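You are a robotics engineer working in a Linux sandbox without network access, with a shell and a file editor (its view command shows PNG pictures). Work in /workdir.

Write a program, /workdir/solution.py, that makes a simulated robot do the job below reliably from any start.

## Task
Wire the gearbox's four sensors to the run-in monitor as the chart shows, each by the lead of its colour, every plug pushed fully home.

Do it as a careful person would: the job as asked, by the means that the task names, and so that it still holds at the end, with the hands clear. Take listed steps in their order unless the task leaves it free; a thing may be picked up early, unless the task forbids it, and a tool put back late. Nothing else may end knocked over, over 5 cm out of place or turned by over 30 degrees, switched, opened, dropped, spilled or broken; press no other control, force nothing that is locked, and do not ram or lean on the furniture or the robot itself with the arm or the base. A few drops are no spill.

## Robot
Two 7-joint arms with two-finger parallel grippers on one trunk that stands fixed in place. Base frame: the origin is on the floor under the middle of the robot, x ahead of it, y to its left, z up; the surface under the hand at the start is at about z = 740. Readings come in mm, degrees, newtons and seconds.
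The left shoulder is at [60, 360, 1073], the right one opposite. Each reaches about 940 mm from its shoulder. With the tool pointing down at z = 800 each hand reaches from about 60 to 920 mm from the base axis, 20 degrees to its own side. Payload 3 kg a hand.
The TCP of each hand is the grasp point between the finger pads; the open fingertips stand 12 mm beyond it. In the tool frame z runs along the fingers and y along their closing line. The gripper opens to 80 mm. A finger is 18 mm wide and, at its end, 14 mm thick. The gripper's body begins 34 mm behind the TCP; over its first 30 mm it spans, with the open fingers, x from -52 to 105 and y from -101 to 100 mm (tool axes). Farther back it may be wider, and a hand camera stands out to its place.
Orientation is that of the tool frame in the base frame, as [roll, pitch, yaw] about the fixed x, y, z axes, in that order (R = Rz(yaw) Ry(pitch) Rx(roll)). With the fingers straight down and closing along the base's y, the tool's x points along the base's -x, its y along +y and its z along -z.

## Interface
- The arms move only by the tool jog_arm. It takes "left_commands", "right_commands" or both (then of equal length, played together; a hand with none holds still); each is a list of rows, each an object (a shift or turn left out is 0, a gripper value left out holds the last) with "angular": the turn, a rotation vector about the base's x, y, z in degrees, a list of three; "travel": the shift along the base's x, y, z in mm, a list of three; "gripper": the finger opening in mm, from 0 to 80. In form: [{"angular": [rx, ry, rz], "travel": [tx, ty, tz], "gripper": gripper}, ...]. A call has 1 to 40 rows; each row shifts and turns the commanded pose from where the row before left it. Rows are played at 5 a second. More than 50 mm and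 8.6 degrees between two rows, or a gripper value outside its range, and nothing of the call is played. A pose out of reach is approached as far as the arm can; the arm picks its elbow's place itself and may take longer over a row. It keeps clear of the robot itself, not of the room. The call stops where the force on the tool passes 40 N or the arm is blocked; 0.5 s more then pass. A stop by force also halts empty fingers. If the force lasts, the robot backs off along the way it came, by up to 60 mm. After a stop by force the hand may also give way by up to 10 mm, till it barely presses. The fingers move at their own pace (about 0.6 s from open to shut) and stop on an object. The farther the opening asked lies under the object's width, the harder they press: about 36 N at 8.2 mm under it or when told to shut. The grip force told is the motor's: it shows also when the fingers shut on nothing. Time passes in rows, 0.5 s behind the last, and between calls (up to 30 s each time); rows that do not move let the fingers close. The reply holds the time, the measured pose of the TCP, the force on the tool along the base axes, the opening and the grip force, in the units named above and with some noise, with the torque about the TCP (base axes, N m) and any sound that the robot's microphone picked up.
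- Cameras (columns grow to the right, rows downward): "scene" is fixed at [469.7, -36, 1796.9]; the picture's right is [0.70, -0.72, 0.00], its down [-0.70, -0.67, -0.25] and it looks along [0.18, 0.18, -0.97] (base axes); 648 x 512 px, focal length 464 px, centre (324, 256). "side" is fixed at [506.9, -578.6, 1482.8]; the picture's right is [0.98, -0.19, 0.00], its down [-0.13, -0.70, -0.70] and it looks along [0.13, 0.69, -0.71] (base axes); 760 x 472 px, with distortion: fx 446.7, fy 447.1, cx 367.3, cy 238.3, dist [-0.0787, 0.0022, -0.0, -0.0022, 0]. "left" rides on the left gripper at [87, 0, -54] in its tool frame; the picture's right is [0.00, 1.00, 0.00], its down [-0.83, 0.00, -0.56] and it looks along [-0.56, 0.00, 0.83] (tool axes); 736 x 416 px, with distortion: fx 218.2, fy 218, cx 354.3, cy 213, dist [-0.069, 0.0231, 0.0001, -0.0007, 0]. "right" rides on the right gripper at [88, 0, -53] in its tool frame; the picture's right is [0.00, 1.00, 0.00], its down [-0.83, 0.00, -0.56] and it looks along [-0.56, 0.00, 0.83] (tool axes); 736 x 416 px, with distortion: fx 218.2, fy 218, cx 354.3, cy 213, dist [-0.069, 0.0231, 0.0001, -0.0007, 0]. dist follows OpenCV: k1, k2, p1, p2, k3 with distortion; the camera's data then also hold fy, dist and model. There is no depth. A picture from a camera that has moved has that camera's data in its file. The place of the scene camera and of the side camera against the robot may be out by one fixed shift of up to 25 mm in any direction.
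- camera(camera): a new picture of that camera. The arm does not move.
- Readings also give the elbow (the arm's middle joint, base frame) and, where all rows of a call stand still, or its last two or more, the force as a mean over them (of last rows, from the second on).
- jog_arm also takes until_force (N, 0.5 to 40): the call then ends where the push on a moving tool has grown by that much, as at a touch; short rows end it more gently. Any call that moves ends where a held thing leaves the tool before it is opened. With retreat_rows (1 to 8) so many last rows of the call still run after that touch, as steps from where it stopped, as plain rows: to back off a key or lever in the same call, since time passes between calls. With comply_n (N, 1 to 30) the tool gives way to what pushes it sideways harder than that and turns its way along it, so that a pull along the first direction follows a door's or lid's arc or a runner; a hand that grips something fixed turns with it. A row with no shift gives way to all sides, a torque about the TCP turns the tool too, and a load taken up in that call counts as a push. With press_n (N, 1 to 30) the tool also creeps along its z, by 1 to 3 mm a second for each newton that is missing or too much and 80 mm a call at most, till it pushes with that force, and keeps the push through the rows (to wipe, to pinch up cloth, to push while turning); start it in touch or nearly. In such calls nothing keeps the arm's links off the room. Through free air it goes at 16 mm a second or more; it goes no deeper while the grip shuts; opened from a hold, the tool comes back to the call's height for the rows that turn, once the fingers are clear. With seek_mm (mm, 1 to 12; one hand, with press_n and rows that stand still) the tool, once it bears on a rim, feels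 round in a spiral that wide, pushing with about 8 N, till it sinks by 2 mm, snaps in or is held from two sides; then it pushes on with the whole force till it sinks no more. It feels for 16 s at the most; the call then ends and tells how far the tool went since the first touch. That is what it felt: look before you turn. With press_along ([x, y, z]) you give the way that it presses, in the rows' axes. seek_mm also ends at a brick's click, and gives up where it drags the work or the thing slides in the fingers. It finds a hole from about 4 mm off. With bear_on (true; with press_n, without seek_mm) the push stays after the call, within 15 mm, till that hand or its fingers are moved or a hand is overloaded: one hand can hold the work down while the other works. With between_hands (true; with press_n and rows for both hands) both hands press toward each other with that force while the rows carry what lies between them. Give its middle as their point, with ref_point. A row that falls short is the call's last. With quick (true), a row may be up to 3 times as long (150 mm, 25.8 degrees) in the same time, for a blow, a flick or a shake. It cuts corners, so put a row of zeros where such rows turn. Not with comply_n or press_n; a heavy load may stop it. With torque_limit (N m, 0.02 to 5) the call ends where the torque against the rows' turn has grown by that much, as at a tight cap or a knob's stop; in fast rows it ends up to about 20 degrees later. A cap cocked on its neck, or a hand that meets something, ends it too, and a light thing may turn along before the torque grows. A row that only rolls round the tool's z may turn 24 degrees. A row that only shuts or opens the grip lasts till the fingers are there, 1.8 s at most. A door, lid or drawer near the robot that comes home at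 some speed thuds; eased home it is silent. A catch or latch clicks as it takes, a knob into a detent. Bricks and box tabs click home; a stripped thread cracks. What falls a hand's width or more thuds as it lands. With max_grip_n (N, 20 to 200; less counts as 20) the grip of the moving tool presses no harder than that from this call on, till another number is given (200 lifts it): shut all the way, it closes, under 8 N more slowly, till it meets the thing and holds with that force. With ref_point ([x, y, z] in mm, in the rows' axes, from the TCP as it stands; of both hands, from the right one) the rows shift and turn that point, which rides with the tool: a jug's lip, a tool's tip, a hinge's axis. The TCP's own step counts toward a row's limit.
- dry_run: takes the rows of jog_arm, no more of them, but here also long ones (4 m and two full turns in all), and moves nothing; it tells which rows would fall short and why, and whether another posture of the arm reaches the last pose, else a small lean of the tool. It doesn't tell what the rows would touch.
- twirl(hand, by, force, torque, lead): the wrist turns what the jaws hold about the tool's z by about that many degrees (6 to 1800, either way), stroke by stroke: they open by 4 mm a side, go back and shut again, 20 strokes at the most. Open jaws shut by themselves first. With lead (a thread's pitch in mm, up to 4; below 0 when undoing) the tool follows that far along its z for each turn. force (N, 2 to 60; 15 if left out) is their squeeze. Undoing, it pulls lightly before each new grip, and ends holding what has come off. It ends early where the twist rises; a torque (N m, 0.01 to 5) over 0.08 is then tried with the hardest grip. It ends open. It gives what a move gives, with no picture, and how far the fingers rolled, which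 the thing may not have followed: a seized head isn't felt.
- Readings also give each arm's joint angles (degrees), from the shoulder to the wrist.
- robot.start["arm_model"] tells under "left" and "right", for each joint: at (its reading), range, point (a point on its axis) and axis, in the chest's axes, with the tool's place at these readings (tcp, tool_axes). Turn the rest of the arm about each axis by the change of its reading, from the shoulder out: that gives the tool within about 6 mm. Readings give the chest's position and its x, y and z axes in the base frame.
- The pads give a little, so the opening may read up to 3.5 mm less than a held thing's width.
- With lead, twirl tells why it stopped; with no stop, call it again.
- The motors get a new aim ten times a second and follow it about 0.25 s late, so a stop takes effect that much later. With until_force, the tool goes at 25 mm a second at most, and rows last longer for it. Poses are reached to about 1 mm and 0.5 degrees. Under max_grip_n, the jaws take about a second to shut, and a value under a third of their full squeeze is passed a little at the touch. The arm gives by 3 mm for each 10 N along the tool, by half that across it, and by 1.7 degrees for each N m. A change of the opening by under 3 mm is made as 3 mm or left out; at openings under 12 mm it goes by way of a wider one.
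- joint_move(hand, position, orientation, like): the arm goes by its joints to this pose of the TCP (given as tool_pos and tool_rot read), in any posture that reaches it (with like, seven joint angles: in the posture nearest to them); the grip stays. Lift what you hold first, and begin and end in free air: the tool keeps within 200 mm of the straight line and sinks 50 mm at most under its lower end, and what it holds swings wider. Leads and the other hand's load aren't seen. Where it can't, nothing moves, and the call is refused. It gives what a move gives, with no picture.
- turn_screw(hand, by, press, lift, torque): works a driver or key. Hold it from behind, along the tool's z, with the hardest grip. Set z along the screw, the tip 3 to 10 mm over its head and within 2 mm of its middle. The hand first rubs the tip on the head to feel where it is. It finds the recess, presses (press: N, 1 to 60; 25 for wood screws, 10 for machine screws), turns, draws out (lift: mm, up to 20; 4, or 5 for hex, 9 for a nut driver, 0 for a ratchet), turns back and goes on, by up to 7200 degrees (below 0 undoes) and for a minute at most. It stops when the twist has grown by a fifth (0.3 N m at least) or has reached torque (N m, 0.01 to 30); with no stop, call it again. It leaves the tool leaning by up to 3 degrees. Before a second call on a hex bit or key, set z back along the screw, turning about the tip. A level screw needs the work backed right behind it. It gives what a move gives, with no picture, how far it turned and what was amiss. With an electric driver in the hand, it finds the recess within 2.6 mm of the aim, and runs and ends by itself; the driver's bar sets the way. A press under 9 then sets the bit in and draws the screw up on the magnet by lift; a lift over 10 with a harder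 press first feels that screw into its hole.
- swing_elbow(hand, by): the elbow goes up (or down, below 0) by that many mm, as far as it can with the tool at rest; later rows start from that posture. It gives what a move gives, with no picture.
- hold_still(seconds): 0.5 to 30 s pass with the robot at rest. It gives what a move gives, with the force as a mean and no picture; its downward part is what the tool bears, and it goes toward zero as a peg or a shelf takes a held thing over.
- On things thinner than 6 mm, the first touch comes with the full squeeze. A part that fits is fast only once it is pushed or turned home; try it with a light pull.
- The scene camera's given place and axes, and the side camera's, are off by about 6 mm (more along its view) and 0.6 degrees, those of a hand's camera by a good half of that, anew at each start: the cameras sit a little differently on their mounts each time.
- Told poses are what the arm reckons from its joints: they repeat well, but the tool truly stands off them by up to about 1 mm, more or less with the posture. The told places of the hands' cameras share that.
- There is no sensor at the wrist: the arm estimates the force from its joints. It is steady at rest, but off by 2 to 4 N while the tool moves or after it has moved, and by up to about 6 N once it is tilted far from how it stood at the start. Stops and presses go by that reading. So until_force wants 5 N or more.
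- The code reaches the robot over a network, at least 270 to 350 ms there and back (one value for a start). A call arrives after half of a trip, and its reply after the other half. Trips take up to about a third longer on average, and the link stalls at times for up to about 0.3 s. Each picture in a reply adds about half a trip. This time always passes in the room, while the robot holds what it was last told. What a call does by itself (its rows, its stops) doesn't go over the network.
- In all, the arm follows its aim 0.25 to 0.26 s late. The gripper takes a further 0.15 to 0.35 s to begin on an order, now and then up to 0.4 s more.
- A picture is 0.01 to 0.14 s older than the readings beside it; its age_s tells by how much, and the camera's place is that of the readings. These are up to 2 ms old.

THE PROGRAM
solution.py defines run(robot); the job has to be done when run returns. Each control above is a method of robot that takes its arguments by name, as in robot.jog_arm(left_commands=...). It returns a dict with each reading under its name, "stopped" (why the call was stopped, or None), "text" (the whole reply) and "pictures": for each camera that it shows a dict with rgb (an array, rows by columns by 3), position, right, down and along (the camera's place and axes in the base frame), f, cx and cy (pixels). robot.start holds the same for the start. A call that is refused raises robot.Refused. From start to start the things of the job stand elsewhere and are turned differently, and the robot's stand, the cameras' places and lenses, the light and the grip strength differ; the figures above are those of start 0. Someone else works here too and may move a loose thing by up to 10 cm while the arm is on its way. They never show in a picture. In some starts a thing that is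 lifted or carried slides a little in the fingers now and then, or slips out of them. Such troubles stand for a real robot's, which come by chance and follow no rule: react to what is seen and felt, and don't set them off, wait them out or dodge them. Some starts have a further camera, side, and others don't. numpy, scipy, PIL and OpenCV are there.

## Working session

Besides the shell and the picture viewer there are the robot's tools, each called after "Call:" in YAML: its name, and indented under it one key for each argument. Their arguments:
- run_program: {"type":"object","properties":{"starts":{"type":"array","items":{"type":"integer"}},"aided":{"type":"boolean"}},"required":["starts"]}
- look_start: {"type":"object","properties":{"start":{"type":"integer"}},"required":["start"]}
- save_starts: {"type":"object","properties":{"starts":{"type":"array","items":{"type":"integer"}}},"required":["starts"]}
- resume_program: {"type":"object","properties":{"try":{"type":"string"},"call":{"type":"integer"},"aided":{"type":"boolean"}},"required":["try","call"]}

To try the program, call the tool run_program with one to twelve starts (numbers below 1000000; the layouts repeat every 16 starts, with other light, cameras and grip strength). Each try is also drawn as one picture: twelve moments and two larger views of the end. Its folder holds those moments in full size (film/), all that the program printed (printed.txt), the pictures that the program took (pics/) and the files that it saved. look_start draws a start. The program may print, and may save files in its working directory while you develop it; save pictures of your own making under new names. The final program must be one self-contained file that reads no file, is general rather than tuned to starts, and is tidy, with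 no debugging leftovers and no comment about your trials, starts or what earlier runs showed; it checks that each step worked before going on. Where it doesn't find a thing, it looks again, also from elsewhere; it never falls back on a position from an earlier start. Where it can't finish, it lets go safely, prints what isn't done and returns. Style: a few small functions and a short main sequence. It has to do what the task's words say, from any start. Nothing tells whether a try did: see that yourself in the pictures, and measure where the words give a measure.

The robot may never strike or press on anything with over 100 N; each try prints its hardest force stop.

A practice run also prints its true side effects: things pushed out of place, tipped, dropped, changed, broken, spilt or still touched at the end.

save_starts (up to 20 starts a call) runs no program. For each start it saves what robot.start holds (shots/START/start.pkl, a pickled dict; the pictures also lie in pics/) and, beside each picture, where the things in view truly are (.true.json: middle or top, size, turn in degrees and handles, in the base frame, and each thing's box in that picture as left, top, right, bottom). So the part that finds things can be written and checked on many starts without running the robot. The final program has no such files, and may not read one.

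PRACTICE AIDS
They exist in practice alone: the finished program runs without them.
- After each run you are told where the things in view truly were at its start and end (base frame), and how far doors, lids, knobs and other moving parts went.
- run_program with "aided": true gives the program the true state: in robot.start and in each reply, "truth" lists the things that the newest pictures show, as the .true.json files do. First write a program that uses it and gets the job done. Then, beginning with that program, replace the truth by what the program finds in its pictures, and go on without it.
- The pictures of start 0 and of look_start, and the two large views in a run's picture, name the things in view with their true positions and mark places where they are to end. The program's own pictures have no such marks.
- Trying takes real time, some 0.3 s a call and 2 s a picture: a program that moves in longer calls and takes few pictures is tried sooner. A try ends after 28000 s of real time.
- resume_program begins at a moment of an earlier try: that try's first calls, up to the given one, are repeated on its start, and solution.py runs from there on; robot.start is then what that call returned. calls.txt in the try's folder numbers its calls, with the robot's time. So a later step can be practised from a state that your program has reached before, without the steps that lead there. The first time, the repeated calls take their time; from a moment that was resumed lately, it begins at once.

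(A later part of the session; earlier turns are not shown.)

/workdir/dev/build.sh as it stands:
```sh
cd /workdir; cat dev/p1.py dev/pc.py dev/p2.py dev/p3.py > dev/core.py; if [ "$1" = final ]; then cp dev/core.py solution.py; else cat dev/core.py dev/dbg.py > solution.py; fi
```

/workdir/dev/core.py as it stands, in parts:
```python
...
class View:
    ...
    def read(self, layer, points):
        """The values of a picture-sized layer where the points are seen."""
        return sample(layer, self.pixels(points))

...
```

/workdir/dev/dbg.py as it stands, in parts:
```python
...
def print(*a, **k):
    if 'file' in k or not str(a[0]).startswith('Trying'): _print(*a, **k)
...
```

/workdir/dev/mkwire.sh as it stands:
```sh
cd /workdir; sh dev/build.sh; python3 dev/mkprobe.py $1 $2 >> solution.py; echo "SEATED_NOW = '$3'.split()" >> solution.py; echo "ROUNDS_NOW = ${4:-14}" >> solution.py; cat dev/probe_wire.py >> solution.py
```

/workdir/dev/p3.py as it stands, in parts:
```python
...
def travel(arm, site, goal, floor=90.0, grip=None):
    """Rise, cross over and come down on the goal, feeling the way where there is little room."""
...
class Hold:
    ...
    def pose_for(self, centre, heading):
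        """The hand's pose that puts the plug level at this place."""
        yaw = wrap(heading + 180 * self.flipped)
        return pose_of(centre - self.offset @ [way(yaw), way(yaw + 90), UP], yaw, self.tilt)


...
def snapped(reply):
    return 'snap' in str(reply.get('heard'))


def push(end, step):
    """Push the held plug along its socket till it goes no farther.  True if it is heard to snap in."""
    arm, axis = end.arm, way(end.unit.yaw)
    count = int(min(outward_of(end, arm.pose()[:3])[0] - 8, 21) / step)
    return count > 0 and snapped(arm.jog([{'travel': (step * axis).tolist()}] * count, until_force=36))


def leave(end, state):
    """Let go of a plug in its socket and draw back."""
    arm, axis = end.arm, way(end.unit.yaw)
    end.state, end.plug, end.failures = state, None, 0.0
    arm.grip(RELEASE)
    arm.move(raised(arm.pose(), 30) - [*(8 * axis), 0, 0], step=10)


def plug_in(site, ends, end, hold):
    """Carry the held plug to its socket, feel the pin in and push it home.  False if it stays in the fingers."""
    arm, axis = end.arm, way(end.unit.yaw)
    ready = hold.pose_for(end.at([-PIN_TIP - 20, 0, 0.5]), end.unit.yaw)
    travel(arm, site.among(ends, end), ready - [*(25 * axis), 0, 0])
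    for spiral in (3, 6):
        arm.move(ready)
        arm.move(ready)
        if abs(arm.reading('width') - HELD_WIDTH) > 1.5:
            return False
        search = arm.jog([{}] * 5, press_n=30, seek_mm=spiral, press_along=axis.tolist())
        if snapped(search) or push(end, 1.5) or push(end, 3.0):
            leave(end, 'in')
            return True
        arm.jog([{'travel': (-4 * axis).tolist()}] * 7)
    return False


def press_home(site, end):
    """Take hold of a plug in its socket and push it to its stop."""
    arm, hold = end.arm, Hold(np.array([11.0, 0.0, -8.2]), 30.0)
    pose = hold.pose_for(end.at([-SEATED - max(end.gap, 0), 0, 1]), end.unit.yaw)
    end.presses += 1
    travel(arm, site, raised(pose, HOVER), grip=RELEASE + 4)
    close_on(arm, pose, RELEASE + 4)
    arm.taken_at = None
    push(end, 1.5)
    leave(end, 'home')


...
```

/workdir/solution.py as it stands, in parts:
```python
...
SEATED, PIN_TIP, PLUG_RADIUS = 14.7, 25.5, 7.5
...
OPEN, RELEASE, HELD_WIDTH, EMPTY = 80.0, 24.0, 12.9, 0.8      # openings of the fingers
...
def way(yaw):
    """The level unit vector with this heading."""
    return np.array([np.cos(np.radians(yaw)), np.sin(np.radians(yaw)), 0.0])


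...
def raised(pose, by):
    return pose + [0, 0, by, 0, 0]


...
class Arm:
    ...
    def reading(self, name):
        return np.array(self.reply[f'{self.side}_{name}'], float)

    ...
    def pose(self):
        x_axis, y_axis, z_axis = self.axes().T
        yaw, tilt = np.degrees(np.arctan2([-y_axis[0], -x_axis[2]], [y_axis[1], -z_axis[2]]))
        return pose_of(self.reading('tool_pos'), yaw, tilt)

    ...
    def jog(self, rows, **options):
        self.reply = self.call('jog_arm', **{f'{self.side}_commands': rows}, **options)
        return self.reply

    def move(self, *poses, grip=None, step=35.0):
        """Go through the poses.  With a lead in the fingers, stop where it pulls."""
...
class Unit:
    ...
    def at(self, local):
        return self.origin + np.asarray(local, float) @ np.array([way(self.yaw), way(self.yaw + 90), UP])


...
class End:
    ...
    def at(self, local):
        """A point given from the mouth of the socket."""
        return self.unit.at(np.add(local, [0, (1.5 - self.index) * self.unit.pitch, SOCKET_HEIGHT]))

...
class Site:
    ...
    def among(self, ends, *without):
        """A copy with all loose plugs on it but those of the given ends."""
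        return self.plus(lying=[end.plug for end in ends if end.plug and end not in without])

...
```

```bash
cd /workdir; cat dev/pc.py dev/p2.py; cat dev/probe_rock.py dev/probe_wire.py dev/dbg.py
```

```text
# ---------------------------------------------------------------- the chart

def flat_picture(view, layer, unit, middle, size, scale=1.0, lean=0.0):
    """A layer as it is on a face by the unit that leans back by lean: size in pixels, scale pixels to the mm."""
    left, up = (np.arange(extent / 2, -extent / 2, -1.0) / scale for extent in size)
    local = middle + grid(up, left) @ [[np.sin(np.radians(lean)), 0, np.cos(np.radians(lean))], [0, 1, 0]]
    return view.read(layer, unit.at(local)).reshape(len(up), len(left)).astype(np.float32)


def chart_row(view, gearbox, colour):
    """Pictures of the sensor's name and the monitor's letter at the two ends of the chart's line of this colour."""
    paper, line = (flat_picture(view, layer, gearbox, CHART_MIDDLE, (600, 320), lean=CHART_LEAN)
                   for layer in (view.grey(0.5), Sight(view, colour).layer))
    thin = line - np.maximum(np.roll(line, 10, 0), np.roll(line, -10, 0))
    long = cv2.blur(thin, (CHART_LINE, 3), borderType=cv2.BORDER_CONSTANT)[30:-30, 220:-140]
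    row, column = np.add(np.unravel_index(long.argmax(), long.shape), [30, 220])
    if long.max() < 0.2:
        raise Trouble(f'the {colour} line of the chart is not seen')
    return paper[row - 29:row + 11, column - 216:column - 102], paper[row - 29:row + 11, column + 98:column + 139]


def matching_sockets(view, unit, signs):
    """For each sign from the chart, the socket of this unit that is labelled with it."""
    depth, height, scale = unit.labels
    grey, size = view.grey(0.5), np.add(signs[0].shape[::-1], 20)
    labels = [[flat_picture(view, grey, unit, [depth, (1.5 - index) * unit.pitch, height], size, scale * zoom)
               for zoom in (0.95, 1.0, 1.05)] for index in range(4)]
    fits = np.array([[max(cv2.matchTemplate(label, sign, cv2.TM_CCOEFF_NORMED).max() for label in zoomed)
                      for zoomed in labels] for sign in signs])
    *_, second, best = sorted(itertools.permutations(range(4)), key=lambda order: fits[range(4), order].sum())
    if fits[range(4), best].min() < 0.6 or (fits[range(4), best] - fits[range(4), second]).sum() < 0.1:
        raise Trouble(f'the labels of the {unit.name} cannot be matched to the chart')
    return best


# ---------------------------------------------------------------- seeing plugs

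def unit_mask(view, ends):
    """Where the units and the plugs in them are seen: the gearbox is blue, one socket brass."""
    def box(*spans):
        return grid(*(np.linspace(*span, 12) for span in spans))

    boxes = [unit.at(box([front - 2, back], [middle - half - 2, middle + half + 2], [10 if front else 30, height + 2]))
             for unit in {end.unit for end in ends} for front, back, middle, half, height in unit.blocks if height > 20]
    boxes += [end.at(box([-42, 0], [-10, 10], [-9, 9])) for end in ends if end.state != 'loose']
    mask = np.zeros(view.rgb.shape[:2], np.uint8)
    for points in boxes:
        if (ahead := view.faces(points)).any():
            cv2.fillConvexPoly(mask, cv2.convexHull(view.pixels(points[ahead]).astype(np.int32)), 1)
    return mask > 0


class Sight:
    """How plainly each pixel shows a lead's colour, and where other leads or the ends' units may hide it."""

    def __init__(self, view, colour, ends=()):
        hue, strength = COLOURS[colour]
        hues, saturation, self.light = cv2.split(cv2.cvtColor(view.rgb / view.bench, cv2.COLOR_RGB2HSV))
        vivid = saturation * self.light / (self.light + 0.1)
        near = np.clip((28 - np.abs(wrap(hues - hue))) / 10, 0, 1)
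        units = unit_mask(view, ends)
        self.view = view
        self.layer = near * np.clip((vivid - 0.08) / (strength - 0.16), 0, 1) * ~units
        self.hidden = units | ndimage.binary_dilation((vivid > 0.3) & (near == 0)) & (self.layer < 0.7)
        self.maybe = np.maximum(self.layer, 0.4 * self.hidden)


def outline_distance(view, centre, axis, part, pixels):
    """How far the pixels lie outside the outline of a round part of a plug."""
    side = np.cross(UP, axis)
    angles = np.arange(12) * np.pi / 6
    ring = np.outer(np.cos(angles), side) + np.outer(np.sin(angles), np.cross(axis, side))
    rims = np.concatenate([centre + along * axis + radius * ring for along, radius in part])
    corners = cv2.convexHull(view.pixels(rims).astype(np.float32))[:, 0]
    edges = np.roll(corners, -1, 0) - corners
    normals = edges[:, ::-1] * [1, -1] / (np.linalg.norm(edges, axis=1, keepdims=True) + 1e-9)
    return (pixels @ normals.T - (corners * normals).sum(1)).max(-1)


def plug_match(sight, place):
    """A function that tells, from 0 to 1, how well a plug near this place explains the picture."""
    view = sight.view
    column, row = view.pixels(place)
    reach = 38 * view.focal[0] / np.linalg.norm(place - view.place)
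    height, width = sight.layer.shape
    pixels = grid(np.arange(max(int(column - reach), 0), min(int(column + reach), width)),
                  np.arange(max(int(row - reach), 0), min(int(row + reach), height)))
    seen, hidden = (layer[pixels[:, 1], pixels[:, 0]] for layer in (sight.layer, sight.hidden))

    def match(centre, axis):
        outside = outline_distance(view, centre, axis, BODY, pixels)
        body = np.clip(0.5 - outside / 1.5, 0, 1)
        weight = np.clip(4 - outside, 0, 1) * np.where(hidden, 0.2, 1)
        if (view.place - centre) @ axis < BODY[0][0]:
            weight = weight * np.clip(outline_distance(view, centre, axis, BOOT, pixels), 0, 1)
        return 2 * (weight * body * seen).sum() / ((weight * (body ** 2 + seen ** 2)).sum() + 1e-6)

    return match


@dataclass(eq=False)
class Plug:
    centre: np.ndarray
    heading: float
    fit: float = 0.0


def fit_lying(sight, plug):
    """The plug on the bench that best explains the picture, starting from a guess."""
    match = plug_match(sight, plug.centre)
    (x, y, heading), fit = climb(lambda p: match(np.array([p[0], p[1], plug.centre[2]]), way(p[2])),
                                 [*plug.centre[:2], plug.heading], [3, 3, 10])
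    return Plug(np.array([x, y, plug.centre[2]]), wrap(heading), fit)


def about(sight, layer, centre, headings, along, across):
    """A layer's values on a level grid round the centre, for each heading."""
    offsets = grid(along, across) @ np.array([[way(h), way(h + 90)] for h in headings])
    return sight.view.read(layer, centre + offsets).reshape(len(headings), len(along), len(across))


def runs_on(sight, centre, headings):
    """From 0 to 2, how much of the colour is seen where a plug has its black boot and its bare pin."""
    return sum(about(sight, sight.layer, centre, headings, along, np.arange(-6, 7, 2)).max(2).mean(1)
               for along in ([-19, -21], [14, 18, 22, 26]))


def likeness(sight, centre, headings):
    """For each heading, how much a coloured body, a black boot and a cord are seen in line."""
    def at(layer, along, across):
        return about(sight, layer, centre, headings, along, across)

    body = at(sight.maybe, [-11, -7, -3, 1, 5], [-4, 0, 4]).mean((1, 2))
    beside = at(sight.layer, [-11, -3, 5], [-12, 12]).mean((1, 2))
    cord = at(sight.layer, [-30, -35, -40], np.arange(-8, 9, 2)).max(2).mean(1)
    boot = at(sight.light, [-18, -20, -22], [0]).mean((1, 2)) / (np.median(at(sight.light, [-20], [-14, 14])) + 0.01)
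    return body - beside / 2 - 0.3 * runs_on(sight, centre, headings) + 0.4 * cord + 0.4 * np.clip(1 - boot, 0, 1)


def guess_lying(sight, spot):
    """The likeliest plug whose body is seen at this spot; its fit is its likeness."""
    headings = np.arange(-180, 180, 15)
    guesses = [(likeness(sight, spot + shift, headings), spot + shift) for shift in grid([-5, 0, 5], [-5, 0, 5], [0])]
    scores, centre = max(guesses, key=lambda guess: guess[0].max())
    return Plug(centre, headings[scores.argmax()], scores.max())


def confirm_lying(sight, guess):
    """The guess fitted to the picture, either way round; its fit is low if it is only a stretch of cord."""
    plug = fit_lying(sight, guess)
    turned = Plug(plug.centre + sum(BODY[k][0] for k in (0, 1)) * way(plug.heading), wrap(plug.heading + 180), plug.fit)
    plug = max(plug, turned, key=lambda plug: likeness(sight, plug.centre, [plug.heading])[0])
    strayed = np.linalg.norm(plug.centre - guess.centre) > 16
    return Plug(plug.centre, plug.heading, plug.fit - 0.25 * runs_on(sight, plug.centre, [plug.heading])[0] - strayed)


def cord_offset(sight, spot, heading):
    """The sideways shift from a spot on the bench to the cord that runs past it with this heading."""
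    across = np.arange(-15.0, 16.0)
    seen = ndimage.gaussian_filter1d(about(sight, sight.layer, spot, [heading], [-3, 0, 3], across)[0].mean(0), 1.5)
    if seen.max() < 0.3:
        raise Trouble('the cord is not lying as it was seen')
    return across[seen.argmax()] * way(heading + 90)


def gap_of(view, end):
    """How far the plug seen in this end's socket is short of home; None if there is none."""
    match, axis = plug_match(Sight(view, end.colour), end.at([-24, 0, 0])), way(end.unit.yaw)
    (gap, aside), fit = climb(lambda p: match(end.at([-SEATED - p[0], p[1], 1]), axis), [2, 0], [3, 1])
    return gap if fit > 0.75 and -6 < gap < 14 and abs(aside) < 6 else None


# ---------------------------------------------------------------- the bench map

def hand_points(opening):
    """Points on the parts of the hand that can meet something, in the tool frame."""
    fingers = [grid(np.linspace(-9, 9, 5), side * (opening / 2 + np.linspace(0, thick, 5)), [z])
               for z, thick in ((12, 14), (0, 16), (-15, 21), (-30, 26)) for side in (-1, 1)]
    body = [grid([x], np.linspace(-101, 101, 26), [z])
            for x, z in ((-20, -34), (0, -34), (20, -34), (-31, -55), (31, -55), (-31, -100), (31, -100))]
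    cameras = [grid([x], np.linspace(-24, 24, 7), [z])
               for x, z in ((-28, -45), (-40, -45), (-52, -45), (-52, -82), (50, -62), (74, -63), (81, -54),
                            (88, -43), (95, -48), (103, -52), (110, -57), (96, -79))]
    wrist = [np.array([60 * way(angle) + z * UP for angle in range(0, 360, 15)]) for z in (-130, -200)]
    return np.concatenate(fingers + body + cameras + wrist)


def placed(poses, opening):
    """The hand's points at each of these poses."""
    poses = np.asarray(poses)
    axes = np.array([tool_axes(*pose[3:]).T for pose in poses])
    return poses[:, None, :3] + hand_points(opening) @ axes


class Site:
    """A map of the bench: the heights of what the hands must not touch, and where the cords lie."""
    CELL = 2.0

    def __init__(self, ends):
        units = {end.unit for end in ends}
        self.middle = np.mean([unit.origin for unit in units], 0)
        self.level = self.middle[2]
        self.corner = self.middle[:2] - [EDGE, 620]
        self.heights = np.zeros((300, 620), np.float32)
        self.cords = {}
        for unit in units:
            for front, back, centre, half, height in [*unit.blocks, (120, 300, 0, 600, 150)]:
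                self.add(unit.at(grid([front - 4, back + 4], [centre - half - 4, centre + half + 4], [0])), height + 4)
        self.heights = self.plus(seated=[end for end in ends if end.state != 'loose']).heights

    def before(self, points):
        """How far the points are before the units."""
        return self.middle[0] - points[..., 0]

    def cells(self, points):
        index = np.rint((points[..., :2] - self.corner) / self.CELL).astype(int)
        return tuple(np.clip(index[..., k], 0, self.heights.shape[k] - 1) for k in (0, 1))

    def points(self, height):
        rows, columns = self.heights.shape
        flat = grid(np.arange(rows), np.arange(columns)) * self.CELL + self.corner
        return np.c_[flat, np.full(len(flat), self.level + height)].reshape(rows, columns, 3)

    def add(self, corners, height):
        outline = cv2.convexHull(np.stack(self.cells(corners)[::-1], -1).astype(np.int32))
        block = cv2.fillConvexPoly(np.zeros_like(self.heights), outline, float(height))
        self.heights = np.maximum(self.heights, block)

    def plus(self, lying=(), seated=(), margin=0):
        """A copy with these plugs lying about, these ends plugged in, and everything grown by a margin."""
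        site = copy.copy(self)
        for plug in lying:
            frame = [way(plug.heading), way(plug.heading + 90)]
            site.add(plug.centre + grid([-24, 25], [-9, 9]) @ frame, 2 * PLUG_RADIUS + 1)
        for end in seated:
            site.add(end.at(grid([-58, 0], [-9, 9], [0])), SOCKET_HEIGHT + 9)
        if margin:
            site.heights = ndimage.maximum_filter(site.heights, int(2 * margin / self.CELL) + 1) + margin
        return site

    def among(self, ends, *without):
        """A copy with all loose plugs on it but those of the given ends."""
        return self.plus(lying=[end.plug for end in ends if end.plug and end not in without])

    def clearance(self, points):
        """How far the lowest of each set of points is above what is under it."""
        return (points[..., 2] - self.level - self.heights[self.cells(points)]).min(-1)

    def other_cords(self, *colours):
        return np.max([cords for other, cords in self.cords.items() if other not in colours], 0)


def peaks(layer, least, apart):
    """The cells of a map's high spots, the highest first."""
    layer, cells = layer.copy(), []
    while len(cells) < 80 and layer.max() > least:
        row, column = np.unravel_index(layer.argmax(), layer.shape)
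        cv2.circle(layer, (int(column), int(row)), round(apart / Site.CELL), 0.0, -1)
        cells.append((row, column))
    return cells


def find_plugs(site, views, ends, colour):
    """The plugs of this colour seen lying on the bench, the surest first.  Maps its cord as well."""
    points = site.points(PLUG_RADIUS - 1)
    nearest = np.argmin([np.linalg.norm(points - view.place, axis=-1) for view in views], 0)
    sights = [Sight(view, colour, ends) for view in views]
    seen = np.choose(nearest, [cv2.remap(sight.layer, sight.view.pixels(points).astype(np.float32), None,
                                         cv2.INTER_LINEAR) for sight in sights])
    site.cords[colour] = seen = seen * (cv2.blur(seen, (31, 31)) < 0.35)
    cells = peaks(cv2.GaussianBlur(seen, (0, 0), 2.5) * (site.heights < 60), 0.22, 22)
    guesses = [(guess_lying(sights[nearest[cell]], points[cell] + UP), sights[nearest[cell]]) for cell in cells]
    plugs = []
    for guess, sight in sorted(guesses, key=lambda guess: -guess[0].fit)[:5]:
        plug = confirm_lying(sight, guess)
        if plug.fit > 0.74 and all(np.linalg.norm(plug.centre - other.centre) > 12 for other in plugs):
            plugs.append(plug)
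    return sorted(plugs, key=lambda plug: -plug.fit)


def trace_cord(site, colour, start):
    """Points along a cord, a finger's width apart, in order from the end near start."""
    points = site.points(PLUG_RADIUS)
    spots = [points[cell] for cell in peaks(cv2.GaussianBlur(site.cords[colour], (0, 0), 1.0), 0.2, 14)]
    chain, spots = [start], [spot for spot in spots if np.linalg.norm((spot - start)[:2]) > 22]
    while spots:
        distances = np.linalg.norm((spots - chain[-1])[:, :2], axis=1)
        if distances.min() > 90:
            break
        chain.append(spots.pop(distances.argmin()))
    return np.array(chain)
def tell(robot, end, tag):
    r = robot.camera(camera=end.arm.side); ts = [t for t in r['truth'] if t['name'].startswith(end.colour + ' plug')]
    p = end.arm.pose()
    if not ts: return _print(tag, 'not in view')
    t = min(ts, key=lambda t: np.linalg.norm(t['centre'] - p[:3]))
    _print(tag, 'plug-tcp', t['centre'] - p[:3], 'plug-socket', t['centre'] - end.at([0, 0, 0]), 'tilt', t['tilt'], 'yaw', t['yaw'], 'tcp-socket', p - [*end.at([0, 0, 0]), 0, 0], end.arm.reading('wrist_force'), end.arm.reply.get('heard'), str(end.arm.reply['stopped'])[:60])
def _run(robot):
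    posts, ends = restore(robot, None)
    site = survey(posts, ends, (0, 0))
    end = [e for e in ends if nm(e) == WHICH][0]; arm = end.arm
    make_room(posts, arm)
    hold = pick(site, ends, end, True); tell(robot, end, 'held')
    axis = way(end.unit.yaw)
    ready = hold.pose_for(end.at([-PIN_TIP - 20, 0, 0.5]), end.unit.yaw)
    travel(arm, site.among(ends, end), ready - [*(25 * axis), 0, 0])
    arm.move(ready); arm.move(ready); tell(robot, end, 'ready')
    for spiral in (3, 9):
        arm.move(ready); arm.move(ready)
        r = arm.jog([{}] * 5, press_n=30 if spiral == 3 else 15, seek_mm=spiral, press_along=axis.tolist()); tell(robot, end, 'seek')
        if snapped(r): return
        for below in (0, 3.5, 7):
            for _ in range(5):
                rise = ready[2] - below - arm.pose()[2]
                if abs(rise) < 1.2: break
                r = arm.jog([{'travel': [0, 0, np.clip(1.5 * rise, -12, 12) / 10]}] * 10, press_n=15, press_along=axis.tolist()); tell(robot, end, f' rock{below}')
                if snapped(r): return
            ok = push(end, 1.5); tell(robot, end, 'push')
            if ok: return
        arm.jog([{'travel': (-4 * axis).tolist()}] * 7)
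def _run(robot):
    global ROUNDS
    posts, ends = restore(robot, None)
    for end in ends:
        if nm(end) in SEATED_NOW: end.state = 'in'
    global press_all
    def press_all(*a): raise SystemExit
    ROUNDS = ROUNDS_NOW
    try: wire(posts, ends)
    except SystemExit: print('ALL IN')


# ======== development logging
import pickle, time, inspect as _inspect
np.set_printoptions(suppress=True, precision=1, linewidth=170)
LOG = []; TRUTH = [None]; DETAIL = open('detail.txt', 'w'); STEPS = []
def D(*a):
    print(*a, file=DETAIL, flush=True)
def _picture(self):
    r = self.robot.camera(camera=self.side); TRUTH[0] = r.get('truth')
    pic = r['pictures'][self.side]
    tag = [f.function for f in _inspect.stack()[1:5] if f.function not in ('look', 'wrapped')][0]
    LOG.append(dict(tag=tag, side=self.side, pic=pic, tcp=self.reading('tool_pos'), axes=self.axes(), mount=self.mount.copy(), bench=self.bench, truth=r.get('truth'), n=len(LOG), joints=self.reading('joint angles')))
    return pic
Arm.picture = _picture
_jog = Arm.jog
def _j(self, rows, **o):
    if 'seek_mm' in o and TRUTH[0] is not None:
        self.picture(); LOG[-1].update(tag='ready'); ts = [t for t in TRUTH[0] if 'plug' in t['name']]
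        t = min(ts, key=lambda t: np.linalg.norm(t['centre'] - self.pose()[:3])) if ts else None
        D(f'   ready pic{len(LOG) - 1}', t and (t['centre'] - self.pose()[:3], t['centre'], t.get('tilt')), self.reading('joint angles').round().astype(int).tolist())
    r = _jog(self, rows, **o)
    if r.get('heard') or (r['stopped']) or 'seek_mm' in o or 'out of reach' in r['text']:
        extra = [l for l in r['text'].split('\n') if not l.startswith(('left_', 'right_', 'chest', 'time', 'stops so', 'left joints', 'right joints'))]
        extra = [e.split('; the commanded pose')[0].replace('the force on the tool', 'force').replace(f' ({self.side} hand)', '').replace(f'the {self.side} tool went since the first touch:', 'went').replace('it sank and bears again, or is held from two sides', 'sank').replace('changed by as much as was asked', 'rose')[:130] for e in extra]
        D('     jog', self.side[0], r['time'], o.get('seek_mm') and 'seek' or o.get('until_force'), self.pose(), self.reading('wrist_force'), self.reading('width'), extra)
    return r
Arm.jog = _j
_un = Arm.unwind
def _u(self, pose):
    a = self.reading('joint angles').round().astype(int).tolist(); _un(self, pose); pass
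    if np.abs(a)[::2].max() > 150 or self.reply['stopped']: D('   unwind', self.side, a, self.reading('joint angles').round().astype(int).tolist(), self.reply['stopped'])
Arm.unwind = _u
def spy(name, after):
    f = globals()[name]
    def wrapped(*a, **k):
        r = f(*a, **k); after(r, *a, **k); return r
    globals()[name] = wrapped
def rel(end, p): return str(((p - end.unit.origin)[:2] * [1, OUTWARD[end.arm.side]]).round().astype(int).tolist()).replace(' ', '')
def nm(e): return e.colour[0] + e.unit.name[0]
spy('survey', lambda r, posts, ends, shift: D(f't={max(a.reply["time"] for a, _ in posts)} pic{len(LOG) - 2}', ' '.join(nm(x) + (f'{rel(x, x.plug.centre)}{x.plug.heading:.0f}' if x.plug else ':' + x.state) for x in ends if x.state == 'loose')))
spy('next_step', lambda r, site, ends: (D('  ->', r[1], nm(r[0])), STEPS.append(nm(r[0]) + ('' if r[1] == 'plug' else ':' + r[1]))))
spy('cheapest_grasp', lambda k, arm, site, plug, costs: D('   grasp', None if k is None else (grasp_kinds().poses[k].tolist(), round(float(costs[k]), 1))))
spy('pick', lambda h, site, ends, end, f: (D('   hold', h.offset, h.fit_to_plug, end.arm.reading('width')), h.fit_to_plug or not f or STEPS.append('m')))
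spy('cord_grasp', lambda r, site, arms, end, chain, lengths: D('   cord', r[0].side, r[1], round(r[3]), len(chain)))
spy('cord_offset', lambda r, *a: D(f'   offset pic{len(LOG) - 1}', r))
spy('drag_out', lambda r, site, posts, ends, end: D('   dragged', [a.pose() for a, _ in posts if a.pose()[2] < 900]))
spy('plug_in', lambda r, *a: r or (D('   NOT IN'), STEPS.append('nosnap')))
spy('press_home', lambda r, site, end: STEPS.append('P' if end.presses == 1 else nm(end) + ':press'))
spy('inspect', lambda r, posts, ends, shift: D(f'   inspect pic{len(LOG) - 2}', ' '.join(f'{nm(e)}:{e.gap:.1f}' for e in ends if e.state != 'loose')))
spy('lay_down', lambda r, site, ends, end, hold: D('   laid', rel(end, end.arm.pose()[:3]), end.arm.pose()[2:]))
spy('read_chart', lambda r, posts, shift: D('   chart', [(e.colour, e.index) for e in r], posts[0][0].reading('joint angles')))
_rf = rise_free
def rise_free(arm, site):
    yaw = arm.pose()[3]; _rf(arm, site)
    if abs(wrap(arm.pose()[3] - yaw)) > 5: D('   UNHOOKED', arm.pose()); STEPS.append('hook')
_ns = next_step
def next_step(site, ends):
    STATES.append((len(LOG) - 2, {c: v.astype(np.float16) for c, v in site.cords.items()}, [dict(colour=e.colour, side=e.arm.side, unit=(e.unit.origin, e.unit.yaw), index=e.index, state=e.state, plug=e.plug and (e.plug.centre, e.plug.heading), failures=e.failures, laid_at=e.laid_at, drags=e.drags) for e in ends]))
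    return _ns(site, ends)
STATES = []
_Ti = Trouble.__init__
def _ti(self, *a): _Ti(self, *a); D('   TROUBLE', str(a[0])[:110]); STEPS.append('T')
Trouble.__init__ = _ti
_run = run; _print = print
def print(*a, **k):
    if 'file' in k or not str(a[0]).startswith('Trying'): _print(*a, **k)
def run(robot):
    try: _run(robot)
    finally:
        pickle.dump(LOG, open('log.pkl', 'wb')); pickle.dump(STATES, open('states.pkl', 'wb')); print(' '.join(STEPS))
```

```bash
cd /workdir; ls runs | tail -30; grep -h -A4 "seek" runs/046_start132/detail.txt | head -40
```

```text
045_start115
045_start116
045_start117
045_start118
045_start119
045_start121
045_start124
045_start125
045_start140
046_start120
046_start122
046_start123
046_start126
046_start127
046_start130
046_start132
046_start133
046_start134
046_start135
046_start137
046_start141
047_start135
048_start135
049_start135
050_start135
051_start135
052_start135
053_start135
054_start135
055_start93
     jog l 193.3 seek [610.1 120.2 794.8   0.2  18.4] [-2.2 -0.8 -0.4] 13.0 ['went [8.0, -0.1, 0.9]', 'heard: snap', 'stopped in row 5: sank']
t=215.8 pic21 rg[-261,100]92 rm[-138,146]-77 ym[-145,9]-104 gg[-212,129]91 gm[-206,135]-90 bg[-115,97]77 bm[-94,128]-116
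  -> plug bg
   grasp ([-11.0, 0.0, 7.65449273936192, 0.0, 20.0], 0.0)
   hold [11.   0.  -8.2] True 13.0
     jog l 256.8 seek [608.3 180.6 793.9  -0.4  18.3] [-7.   1.8  3.8] 13.0 ['went [6.4, -0.1, 0.9]', 'heard: snap', 'stopped in row 5: sank']
t=279.3 pic24 rg[-261,101]92 rm[-137,146]-77 ym[-137,16]-113 gg[-212,129]92 gm[-205,135]-90 bm[-93,129]-98
  -> plug bm
   grasp ([-3.0, 0.0, 5.300000000000001, -10.0, 0.0], 14.6)
   hold [ 3.   0.  -5.9] False 13.0
--
     jog r 399.5 seek [608.4 -80.8 796.1  -2.   27.3] [-1.9  0.6 -3.3] 13.0 ['went [5.4, 1.1, 2.0]', 'stopped in row 5: sank']
     jog r 402.5 36 [610.  -80.8 796.1  -2.1  26.8] [-9.1 -0.7  1.2] 13.0 ['heard: snap', 'stopped in row 11: force rose']
t=425.5 pic30 rg[-261,100]90 rm[-138,146]-77 ym[-137,22]-106 gg[-212,129]90 gm[-206,135]-90
  -> plug ym
   grasp ([-11.0, 0.0, 8.192304845413265, 0.0, 30.0], 7.2)
--
     jog l 538.1 seek [610.6  60.2 794.4   0.   18. ] [-4.4  0.   1.5] 13.0 ['went [7.6, -0.2, 0.6]', 'heard: snap', 'stopped in row 5: sank']
t=561.0 pic36 rg[-261,100]93 rm[-138,146]-77 ym[-249,102]-93 gm[-206,131]-92
  -> plug rm
   grasp ([-11.0, 0.0, 8.192304845413265, 0.0, 30.0], 0.6)
   hold [11.  0. -9.] True 13.0
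     jog r 605.9 seek [ 610.8 -186.2  795.5   -0.6   27.4] [-5.8  0.3 -1.2] 13.0 ['went [8.1, 0.0, 0.8]', 'heard: snap', 'stopped in row 5: sank']
t=628.5 pic39 rg[-262,108]96 ym[-249,101]-94 gm[-206,131]-86
  -> plug rg
   grasp ([-11.0, 0.0, 7.65449273936192, 0.0, 20.0], 0.0)
   hold [11.   0.  -8.5] True 13.0
     jog l 680.0 seek [608.7 238.5 794.4   2.6  18.3] [ 2.2 -1.5 -0.3] 13.0 ['went [5.6, -1.8, 0.6]', 'stopped in row 5: sank']
     jog l 683.0 36 [611.  239.  794.5   2.5  17.4] [-6.8  0.5  0.6] 13.0 ['heard: snap', 'stopped in row 11: force rose']
t=706.1 pic42 ym[-248,83]-98 gm[-206,131]-85
  -> plug gm
   grasp ([-11.0, 0.0, 8.192304845413265, 0.0, 30.0], 0.5)
--
     jog r 753.5 seek [ 609.  -133.9  794.2   -0.3   27.5] [-2.8  0.9 -1.1] 13.0 ['went [7.0, 0.1, 1.1]', 'heard: snap', 'stopped in row 5: sank']
t=776.1 pic45 ym[-250,77]-98
  -> plug ym
   grasp ([-11.0, 0.0, 8.192304845413265, 0.0, 30.0], 0.5)
   hold [11.   0.  -8.7] True 13.0
     jog r 821.8 seek [ 610.1 -238.1  794.6   -0.6   28.4] [-5.9 -1.3 -2.8] 13.0 ['went [7.6, 0.0, 0.2]', 'heard: snap', 'stopped in row 5: sank']
t=844.6 pic48 
```

```bash
cd /workdir; cat > dev/t35.py <<'E'
import re,glob,collections
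import numpy as np
rows=[]
for f in sorted(glob.glob('runs/0[3-5]*/detail.txt')):
    L=open(f).read().split('\n')
    for i,l in enumerate(L):
        m=re.search(r"seek .*went \[([-\d., ]+)\]",l)
        if not m: continue
        w=[float(x) for x in m.group(1).split(',')]
        ok='snap' in l
        j=i+1;n=0
        while not ok and j<len(L) and ' 36 ' in L[j] and 'jog' in L[j]:
            n+=1
            if 'snap' in L[j]: ok=True
            j+=1
        rows.append((f.split('/')[1],w,('seek' if 'snap' in l else f'push{n}') if ok else 'fail'))
print(collections.Counter(r[2] for r in rows))
for k in ('seek','push1','push2','fail'):
    z=np.array([r[1][2] for r in rows if r[2]==k])
    if len(z): print(k,np.percentile(z,[0,1,5,50,95,99,100]).round(1))
for r in rows:
    if r[2] in('fail',) or abs(r[1][2])>3: print(r)
E
python3 dev/t35.py | cut -c1-100 | head -150
```

```text
Counter({'seek': 398, 'fail': 59, 'push1': 28, 'push2': 1})
seek [-0.8 -0.5  0.1  0.8  1.8  3.3  4.4]
push1 [-1.6 -1.4 -0.8  2.2  5.1  5.3  5.3]
push2 [-2.6 -2.6 -2.6 -2.6 -2.6 -2.6 -2.6]
fail [-7.5 -7.4 -7.2  0.2  7.9  9.5 11. ]
('030_start75', [5.4, -0.4, 4.3], 'push1')
('030_start88', [4.2, 0.1, -1.7], 'fail')
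('035_start89', [4.8, 1.8, 0.1], 'fail')
('035_start89', [6.4, -0.5, 3.2], 'seek')
('035_start90', [3.0, -0.5, 5.3], 'push1')
('035_start90', [6.2, -0.4, 3.2], 'seek')
('035_start90', [3.6, 1.7, -0.5], 'fail')
('035_start90', [2.9, 0.0, 1.1], 'fail')
('035_start93', [27.2, -1.1, -7.2], 'fail')
('035_start93', [5.3, -4.2, 3.6], 'fail')
('035_start93', [2.7, 1.1, -7.3], 'fail')
('035_start93', [2.6, 0.2, -7.2], 'fail')
('035_start93', [3.3, 2.3, 2.3], 'fail')
('035_start93', [0.1, 6.5, 1.1], 'fail')
('035_start93', [2.2, -3.0, 0.2], 'fail')
('035_start93', [1.7, -4.2, 1.9], 'fail')
('035_start93', [5.9, 0.4, -2.3], 'fail')
('035_start93', [0.0, 5.5, 2.6], 'fail')
('035_start93', [0.1, 0.3, -3.0], 'fail')
('035_start93', [0.0, -0.9, 6.6], 'fail')
('035_start96', [12.1, 0.8, 4.4], 'seek')
('035_start97', [4.0, -1.9, 0.2], 'fail')
('035_start97', [3.7, -1.8, -0.1], 'fail')
('035_start98', [4.3, 0.6, 0.9], 'fail')
('035_start98', [5.2, 0.0, -0.2], 'fail')
('035_start99', [6.2, 0.1, 3.3], 'seek')
('036_start93', [0.2, -0.1, -3.0], 'fail')
('037_start93', [0.3, -1.0, -3.0], 'fail')
('037_start93', [2.5, -0.2, -3.9], 'fail')
('037_start93', [0.0, -0.8, -3.3], 'fail')
('037_start93', [0.8, 0.7, 1.5], 'fail')
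('039_start101', [3.7, 1.9, 0.1], 'fail')
('045_start113', [4.9, 1.5, 4.1], 'push1')
('045_start114', [13.6, 2.9, 8.4], 'fail')
('045_start117', [3.0, -1.1, -2.3], 'fail')
('045_start117', [2.8, -0.5, 3.2], 'push1')
('045_start118', [11.2, -0.1, -0.4], 'fail')
('045_start118', [3.5, 1.0, -5.9], 'fail')
('045_start118', [2.7, 0.4, -6.6], 'fail')
('045_start118', [2.5, -0.1, -7.5], 'fail')
('045_start118', [2.7, -1.5, -1.9], 'fail')
('045_start118', [2.1, -1.3, -1.5], 'fail')
('045_start119', [7.4, -0.6, 3.4], 'seek')
('045_start125', [6.9, -1.5, 3.9], 'seek')
('046_start122', [3.8, 1.6, 4.0], 'push1')
('046_start122', [6.1, -1.6, 4.6], 'push1')
('046_start126', [8.7, -0.2, 3.4], 'seek')
('046_start126', [5.1, 0.4, 4.6], 'push1')
('046_start130', [5.3, -2.3, 0.8], 'fail')
('046_start134', [5.6, -1.6, -2.7], 'fail')
('046_start134', [3.1, 1.0, -4.6], 'fail')
('046_start134', [3.2, -0.7, -1.4], 'fail')
('046_start134', [4.1, 1.9, -4.5], 'fail')
('048_start135', [3.5, 2.0, 0.5], 'fail')
('048_start135', [1.5, 0.8, 1.8], 'fail')
('051_start135', [3.5, 1.7, 0.0], 'fail')
('051_start135', [3.3, -0.8, 3.1], 'fail')
('051_start135', [0.9, -0.4, 1.8], 'fail')
('051_start135', [2.3, -1.2, 2.9], 'fail')
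('051_start135', [3.0, 0.7, 3.9], 'fail')
('051_start135', [3.6, 0.7, 5.9], 'fail')
('051_start135', [2.6, 1.1, 6.2], 'fail')
('051_start135', [3.2, -0.5, 5.6], 'fail')
('051_start135', [1.9, 1.0, 2.1], 'fail')
('051_start135', [2.8, -0.3, 3.5], 'fail')
('051_start135', [1.0, -0.7, 2.6], 'fail')
('051_start135', [2.6, 0.3, 6.1], 'fail')
('051_start135', [2.4, 1.0, 7.9], 'fail')
('051_start135', [2.6, -1.5, 7.9], 'fail')
('051_start135', [1.4, -0.5, 7.9], 'fail')
('053_start135', [3.9, -1.5, 11.0], 'fail')
('054_start135', [2.3, 0.1, 5.3], 'push1')
('055_start93', [0.1, -0.3, -3.3], 'fail')
('055_start93', [0.0, -1.3, 6.4], 'fail')
```

```bash
cd /workdir; cp dev/p3.py dev/p3_before_rock.py; python3 - <<'E'
s=open('dev/p3.py').read()
old=s[s.index('def plug_in('):s.index('def press_home(')]
new='''def straighten(end, height):
    """Lever a slanting plug level on its pin, by working the hand back to this height.  True if it snaps in."""
    arm, axis = end.arm, way(end.unit.yaw)
    for _ in range(5):
        rise = height - arm.pose()[2]
        rows = [{'travel': [0, 0, float(np.clip(0.15 * rise, -1.2, 1.2))]}] * 10
        if abs(rise) > 1.2 and snapped(arm.jog(rows, press_n=15, press_along=axis.tolist())):
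            return True
    return False


def plug_in(site, ends, end, hold):
    """Carry the held plug to its socket, feel the pin in and push it home.  False if it stays in the fingers."""
    arm, axis = end.arm, way(end.unit.yaw)
    ready = hold.pose_for(end.at([-PIN_TIP - 20, 0, 0.5]), end.unit.yaw)
    travel(arm, site.among(ends, end), ready - [*(25 * axis), 0, 0])
    for again, (spiral, rise) in enumerate(((3, 0), (6, 0), (6, -7))):
        arm.move(raised(ready, rise))
        arm.move(raised(ready, rise))
        if abs(arm.reading('width') - HELD_WIDTH) > 1.5:
            return False
        search = arm.jog([{}] * 5, press_n=30, seek_mm=spiral, press_along=axis.tolist())
        if snapped(search) or (again and straighten(end, ready[2])) or push(end, 1.5) or push(end, 3.0):
            leave(end, 'in')
            return True
        arm.jog([{'travel': (-4 * axis).tolist()}] * 7)
    return False


'''
open('dev/p3.py','w').write(s.replace(old,new))
E
sh dev/mkwire.sh 051_start135 34 "gg gm ym" 3; tail -32 solution.py | head -24; cat dev/mkprobe.py
```

```text
_Ti = Trouble.__init__
def _ti(self, *a): _Ti(self, *a); D('   TROUBLE', str(a[0])[:110]); STEPS.append('T')
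Trouble.__init__ = _ti
_run = run; _print = print
def print(*a, **k):
    if 'file' in k or not str(a[0]).startswith('Trying'): _print(*a, **k)
def run(robot):
    try: _run(robot)
    finally:
        pickle.dump(LOG, open('log.pkl', 'wb')); pickle.dump(STATES, open('states.pkl', 'wb')); print(' '.join(STEPS))

def restore(robot, state='home'):
    posts = [(Arm(robot, side), unit) for side, unit in zip(OUTWARD, new_units())]; ends = []
    for arm, _ in posts: arm.mount, arm.bench = (np.array(v, np.float32) for v in {'left': ([-4.530101776123047, -1.4010494947433472, -5.867092609405518, -0.002516030566766858], [101.0, 107.0, 91.0]), 'right': ([2.110732316970825, 0.37544065713882446, -2.238542318344116, 0.41850945353507996], [133.0, 148.0, 130.0])}[arm.side])
    for colour, side, origin, yaw, index, was in [('red', 'left', [783.8876803833168, 347.3930736073704, 740.0365781869313], -0.41121459150984085, 0, 'loose'), ('red', 'right', [784.8679263837711, 39.77156788007879, 740.7354812808055], 0.14811783284130375, 2, 'loose'), ('yellow', 'left', [783.8876803833168, 347.3930736073704, 740.0365781869313], -0.41121459150984085, 2, 'loose'), ('yellow', 'right', [784.8679263837711, 39.77156788007879, 740.7354812808055], 0.14811783284130375, 3, 'in'), ('green', 'left', [783.8876803833168, 347.3930736073704, 740.0365781869313], -0.41121459150984085, 3, 'in'), ('green', 'right', [784.8679263837711, 39.77156788007879, 740.7354812808055], 0.14811783284130375, 1, 'in'), ('blue', 'left', [783.8876803833168, 347.3930736073704, 740.0365781869313], -0.41121459150984085, 1, 'loose'), ('blue', 'right', [784.8679263837711, 39.77156788007879, 740.7354812808055], 0.14811783284130375, 0, 'loose')]:
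        arm, unit = posts[side == 'right']; unit.origin, unit.yaw = np.array(origin), yaw
        ends.append(End(colour, arm, unit, index, state or was))
    for a, b in zip(ends[::2], ends[1::2]): a.partner, b.partner = b, a
    return posts, ends

SEATED_NOW = 'gg gm ym'.split()
ROUNDS_NOW = 3
def _run(robot):
    global ROUNDS
import sys,pickle,numpy as np
run=sys.argv[1]
log=pickle.load(open(f'runs/{run}/log.pkl','rb')); st=[s for s in pickle.load(open(f'runs/{run}/states.pkl','rb')) if len(sys.argv)<3 or s[0]<=int(sys.argv[2])][-1]
cam={l['side']:(l['mount'].tolist(),np.asarray(l['bench']).tolist()) for l in log if l['bench'] is not None}
ends=[(d['colour'],d['side'],d['unit'][0].tolist(),float(d['unit'][1]),int(d['index']),d['state']) for d in st[2]]
print(f'''
def restore(robot, state='home'):
    posts = [(Arm(robot, side), unit) for side, unit in zip(OUTWARD, new_units())]; ends = []
    for arm, _ in posts: arm.mount, arm.bench = (np.array(v, np.float32) for v in {cam!r}[arm.side])
    for colour, side, origin, yaw, index, was in {ends!r}:
        arm, unit = posts[side == 'right']; unit.origin, unit.yaw = np.array(origin), yaw
        ends.append(End(colour, arm, unit, index, state or was))
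    for a, b in zip(ends[::2], ends[1::2]): a.partner, b.partner = b, a
    return posts, ends
''')
```

Call:
resume_program:
  try: "051_start135"
  call: 373
  aided: true

```text
start 135: the program ran to its end; ended at 1368 s after 132 calls; force stops 10, the hardest at 51 N; side effects: none; picture: runs/056_start135/film.png
truly, at the start (base frame, mm): red lead middle [774.0, 85.0, 743.0]; red plug middle [752.0, 369.0, 747.0], turned 5.0 degrees; red plug middle [795.0, -199.0, 747.0], turned 5.0 degrees; blue lead middle [683.0, 98.0, 743.0]; blue plug middle [725.0, 376.0, 747.0], turned -10.0 degrees; blue plug middle [663.0, -185.0, 747.0], turned -5.0 degrees; yellow lead middle [694.0, 253.0, 743.0]; yellow plug middle [632.0, 530.0, 747.0], turned 13.0 degrees; yellow plug middle [757.0, -25.0, 747.0], turned 13.0 degrees; green lead middle [552.0, 232.0, 743.0]; green plug middle [495.0, 511.0, 747.0], turned 12.0 degrees; green plug middle [610.0, -46.0, 747.0], turned 12.0 degrees
truly, at the end (base frame, mm): red lead middle [605.0, 190.0, 749.0]; red plug middle [561.0, 443.0, 747.0], turned -1.0 degrees; red plug middle [575.0, -10.0, 751.0], turned -121.0 degrees; blue lead middle [650.0, 129.0, 743.0]; blue plug middle [604.0, 405.0, 747.0], turned 7.0 degrees; blue plug middle [666.0, -148.0, 747.0], turned -4.0 degrees; yellow lead middle [655.0, 161.0, 755.0]; yellow plug middle [630.0, 441.0, 747.0], turned 4.0 degrees; yellow plug middle [770.0, -38.0, 786.0], turned -95.0 degrees; green lead middle [636.0, 185.0, 758.0]; green plug middle [770.0, 260.0, 786.0], turned -87.0 degrees; green plug middle [769.0, 66.0, 785.0], turned 91.0 degrees
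rm nosnap rm m rm nosnap
```

```bash
cd /workdir; cut -c1-260 runs/056_start135/detail.txt; echo; cut -c1-260 runs/054_start135/printed.txt
```

```text
t=985.9 pic0 rg[-222,92]90 rm[-162,74]-63 yg[-156,89]90 bg[-181,55]95 bm[-120,195]-93
  -> plug rm
   grasp ([-11.0, 0.0, 8.192304845413265, 0.0, 30.0], 0.6)
   hold [11.  0. -8.] True 14.0
   ready pic3 (array([ 7.8,  0. , -2.9]), [736.0, 14.0, 791.0], 63) [44, 54, -18, 90, -14, 13, 50]
     jog r 1038.8 seek [760.5  14.2 803.9   0.   24.8] [-3.  -1.6  0.7] 13.7 ['went [5.2, 0.0, 9.6]', 'stopped in row 5: sank']
     jog r 1042.9 36 [772.   14.7 808.1  -0.1  23.9] [-2.7 -5.9  5.8] 13.7 ['stopped in row 2: force passed its limit at 40 N (the readings are from after the stop)']
   ready pic4 (array([-1.4,  0. , -3.4]), [727.0, 14.0, 791.0], 44) [45, 54, -18, 90, -14, 12, 50]
     jog r 1068.4 seek [771.5  13.8 808.3  -0.4  26.4] [ 0.1 -2.7  1.5] 13.7 ['went [2.9, -0.9, 12.0]', 'stopped in row 5: sank']
     jog r 1073.5 None [771.6  16.3 801.1  -0.3  26.9] [-12.5  -6.5  10.7] 13.7 ['stopped in row 7: force passed its limit at 40 N (the readings are from after the stop)']
     jog r 1079.4 None [771.1  17.2 799.8  -0.4  27.7] [-4.9 -3.8  7.3] 13.7 ['stopped in row 10: force passed its limit at 41 N (the readings are from after the stop)']
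     jog r 1084.8 36 [771.4  17.8 799.6  -0.4  28.5] [-7.6 -4.   8.2] 13.7 ['stopped in row 1: force passed its limit at 51 N (the readings are from after the stop)']
   ready pic5 (array([-2.5,  0. , -2.8]), [726.0, 14.0, 784.0], 40) [45, 55, -18, 90, -13, 12, 50]
     jog r 1106.5 seek [764.2  10.6 787.1  -0.1  31.4] [ 1.6 -2.6  0.9] 13.7 ['went [0.6, -3.5, 0.0]', 'stopped in row 5: force passed its limit at 40 N (the readings are from after the stop)']
     jog r 1122.1 36 [770.9  13.8 796.2  -0.3  33. ] [-5.1 -3.7  4.6] 13.7 ['stopped in row 4: force passed its limit at 40 N (the readings are from after the stop)']
   NOT IN
     jog r 1139.7 10 [623.8 -29.9 763.3 -82.6  29.7] [ 1.4 -2.5  4.1] 13.7 ['stopped in row 8: force rose']
   laid [-161,70] [763.3 -82.6  29.7]
t=1166.8 pic6 rg[-224,94]89 rm[-165,74]-56 yg[-156,92]90 bg[-181,55]95 bm[-120,195]-94
  -> plug rm
   grasp ([-11.0, 0.0, 8.192304845413265, 0.0, 30.0], 0.5)
   hold [11.   0.  -9.2] False 14.3
   laid [-170,69] [759.  -83.9  30.3]
t=1222.5 pic9 rg[-224,93]90 rm[-174,71]-73 yg[-156,93]90 bg[-181,55]96 bm[-120,190]-94
  -> plug rm
   grasp ([-11.0, 0.0, 8.192304845413265, 0.0, 30.0], 0.6)
   hold [11.   0.  -8.4] True 13.4
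   ready pic12 (array([ 2. ,  0.2, -5.6]), [731.0, 14.0, 789.0], 75) [46, 55, -19, 90, -10, 12, 47]
     jog r 1273.6 seek [761.8  14.5 798.   -1.   29.1] [-1.7 -2.   2.5] 13.2 ['went [2.5, -0.1, 3.5]', 'stopped in row 5: sank']
     jog r 1276.3 36 [762.3  14.9 798.1  -1.3  28.4] [-3.4 -2.6  4. ] 13.2 ['stopped in row 9: force passed its limit at 40 N (the readings are from after the stop)']
     jog r 1278.2 36 [762.4  15.  798.4  -1.5  27.6] [-6.  -1.9  4.9] 13.2 ['stopped in row 4: force rose']
   ready pic13 (array([ 2.1,  0. , -5.6]), [730.0, 14.0, 789.0], 76) [46, 55, -20, 91, -10, 12, 47]
     jog r 1298.2 seek [762.8  14.2 799.1  -0.1  26.5] [ 1.2 -2.2 -0.5] 13.2 ['went [2.7, 0.1, 3.8]', 'stopped in row 5: sank']
     jog r 1308.3 36 [762.9  14.3 795.7  -0.3  27.8] [-4.3 -3.7  3.3] 13.2 ['stopped in row 4: force passed its limit at 43 N (the readings are from after the stop)']
     jog r 1310.0 36 [763.   14.3 795.6  -0.4  27.9] [-3.8 -2.5  2.4] 13.2 ['stopped in row 4: force passed its limit at 46 N (the readings are from after the stop)']
   ready pic14 (array([ 1.2,  0.1, -4.9]), [730.0, 14.0, 782.0], 82) [46, 56, -20, 90, -10, 12, 47]
     jog r 1334.8 seek [763.6  14.  794.4  -0.2  29.7] [-0.3 -2.4  0.8] 13.2 ['went [4.4, -0.6, 7.7]', 'stopped in row 5: sank']
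     jog r 1337.3 36 [763.7  14.2 794.4  -0.4  29.7] [-4.7 -4.7  3.5] 13.2 ['stopped in row 8: force rose']
     jog r 1339.0 36 [764.2  14.3 794.2  -0.4  30.2] [-5.3 -2.5  3.3] 13.2 ['stopped in row 4: force passed its limit at 47 N (the readings are from after the stop)']
   NOT IN
   laid [-210,49] [758.2 -87.9  30.1]

held plug-tcp [ 6.8 -5.7 -3.6] plug-socket [-163.9  -49.8  -32.7] tilt 66 yaw 5.0 tcp-socket [-170.7  -44.1  -29.1  -40.3   29.9] [ 1.4 -1.7  2.6] None None
ready plug-tcp [ 9.5  0.4 -3.9] plug-socket [-46.9   0.2   5.3] tilt 66 yaw 46.0 tcp-socket [-56.4  -0.2   9.2   0.3  30. ] [ 2.5 -1.3  1.5] None None
seek plug-tcp [ 8.8 -0.1 -3.7] plug-socket [-20.9   0.2  10.3] tilt 65 yaw 43.0 tcp-socket [-29.7   0.3  14.   -0.6  28.6] [ 0.  -1.7  1.4] None stopped in row 5 (right hand): it sank and bears again, or i
 rock0 plug-tcp [ 9.5 -0.5 -3.3] plug-socket [-19.9   0.2  10.3] tilt 65 yaw 43.0 tcp-socket [-29.4   0.7  13.6  -0.8  28.9] [-14.1  -5.9  11.4] None None
 rock0 plug-tcp [ 8.6  0.4 -2.9] plug-socket [-20.9   1.2   5.3] tilt 77 yaw 59.0 tcp-socket [-29.5   0.8   8.2  -0.8  29.2] [-14.3  -7.6  15.7] None None
push plug-tcp [ 7.  -0.4 -1. ] plug-socket [-15.9   0.2   1.3] tilt 87 yaw 82.0 tcp-socket [-22.9   0.6   2.3  -0.7  29.6] [-6.3 -4.2  3. ] snap stopped in row 10 (right hand): the force on the tool passed
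```

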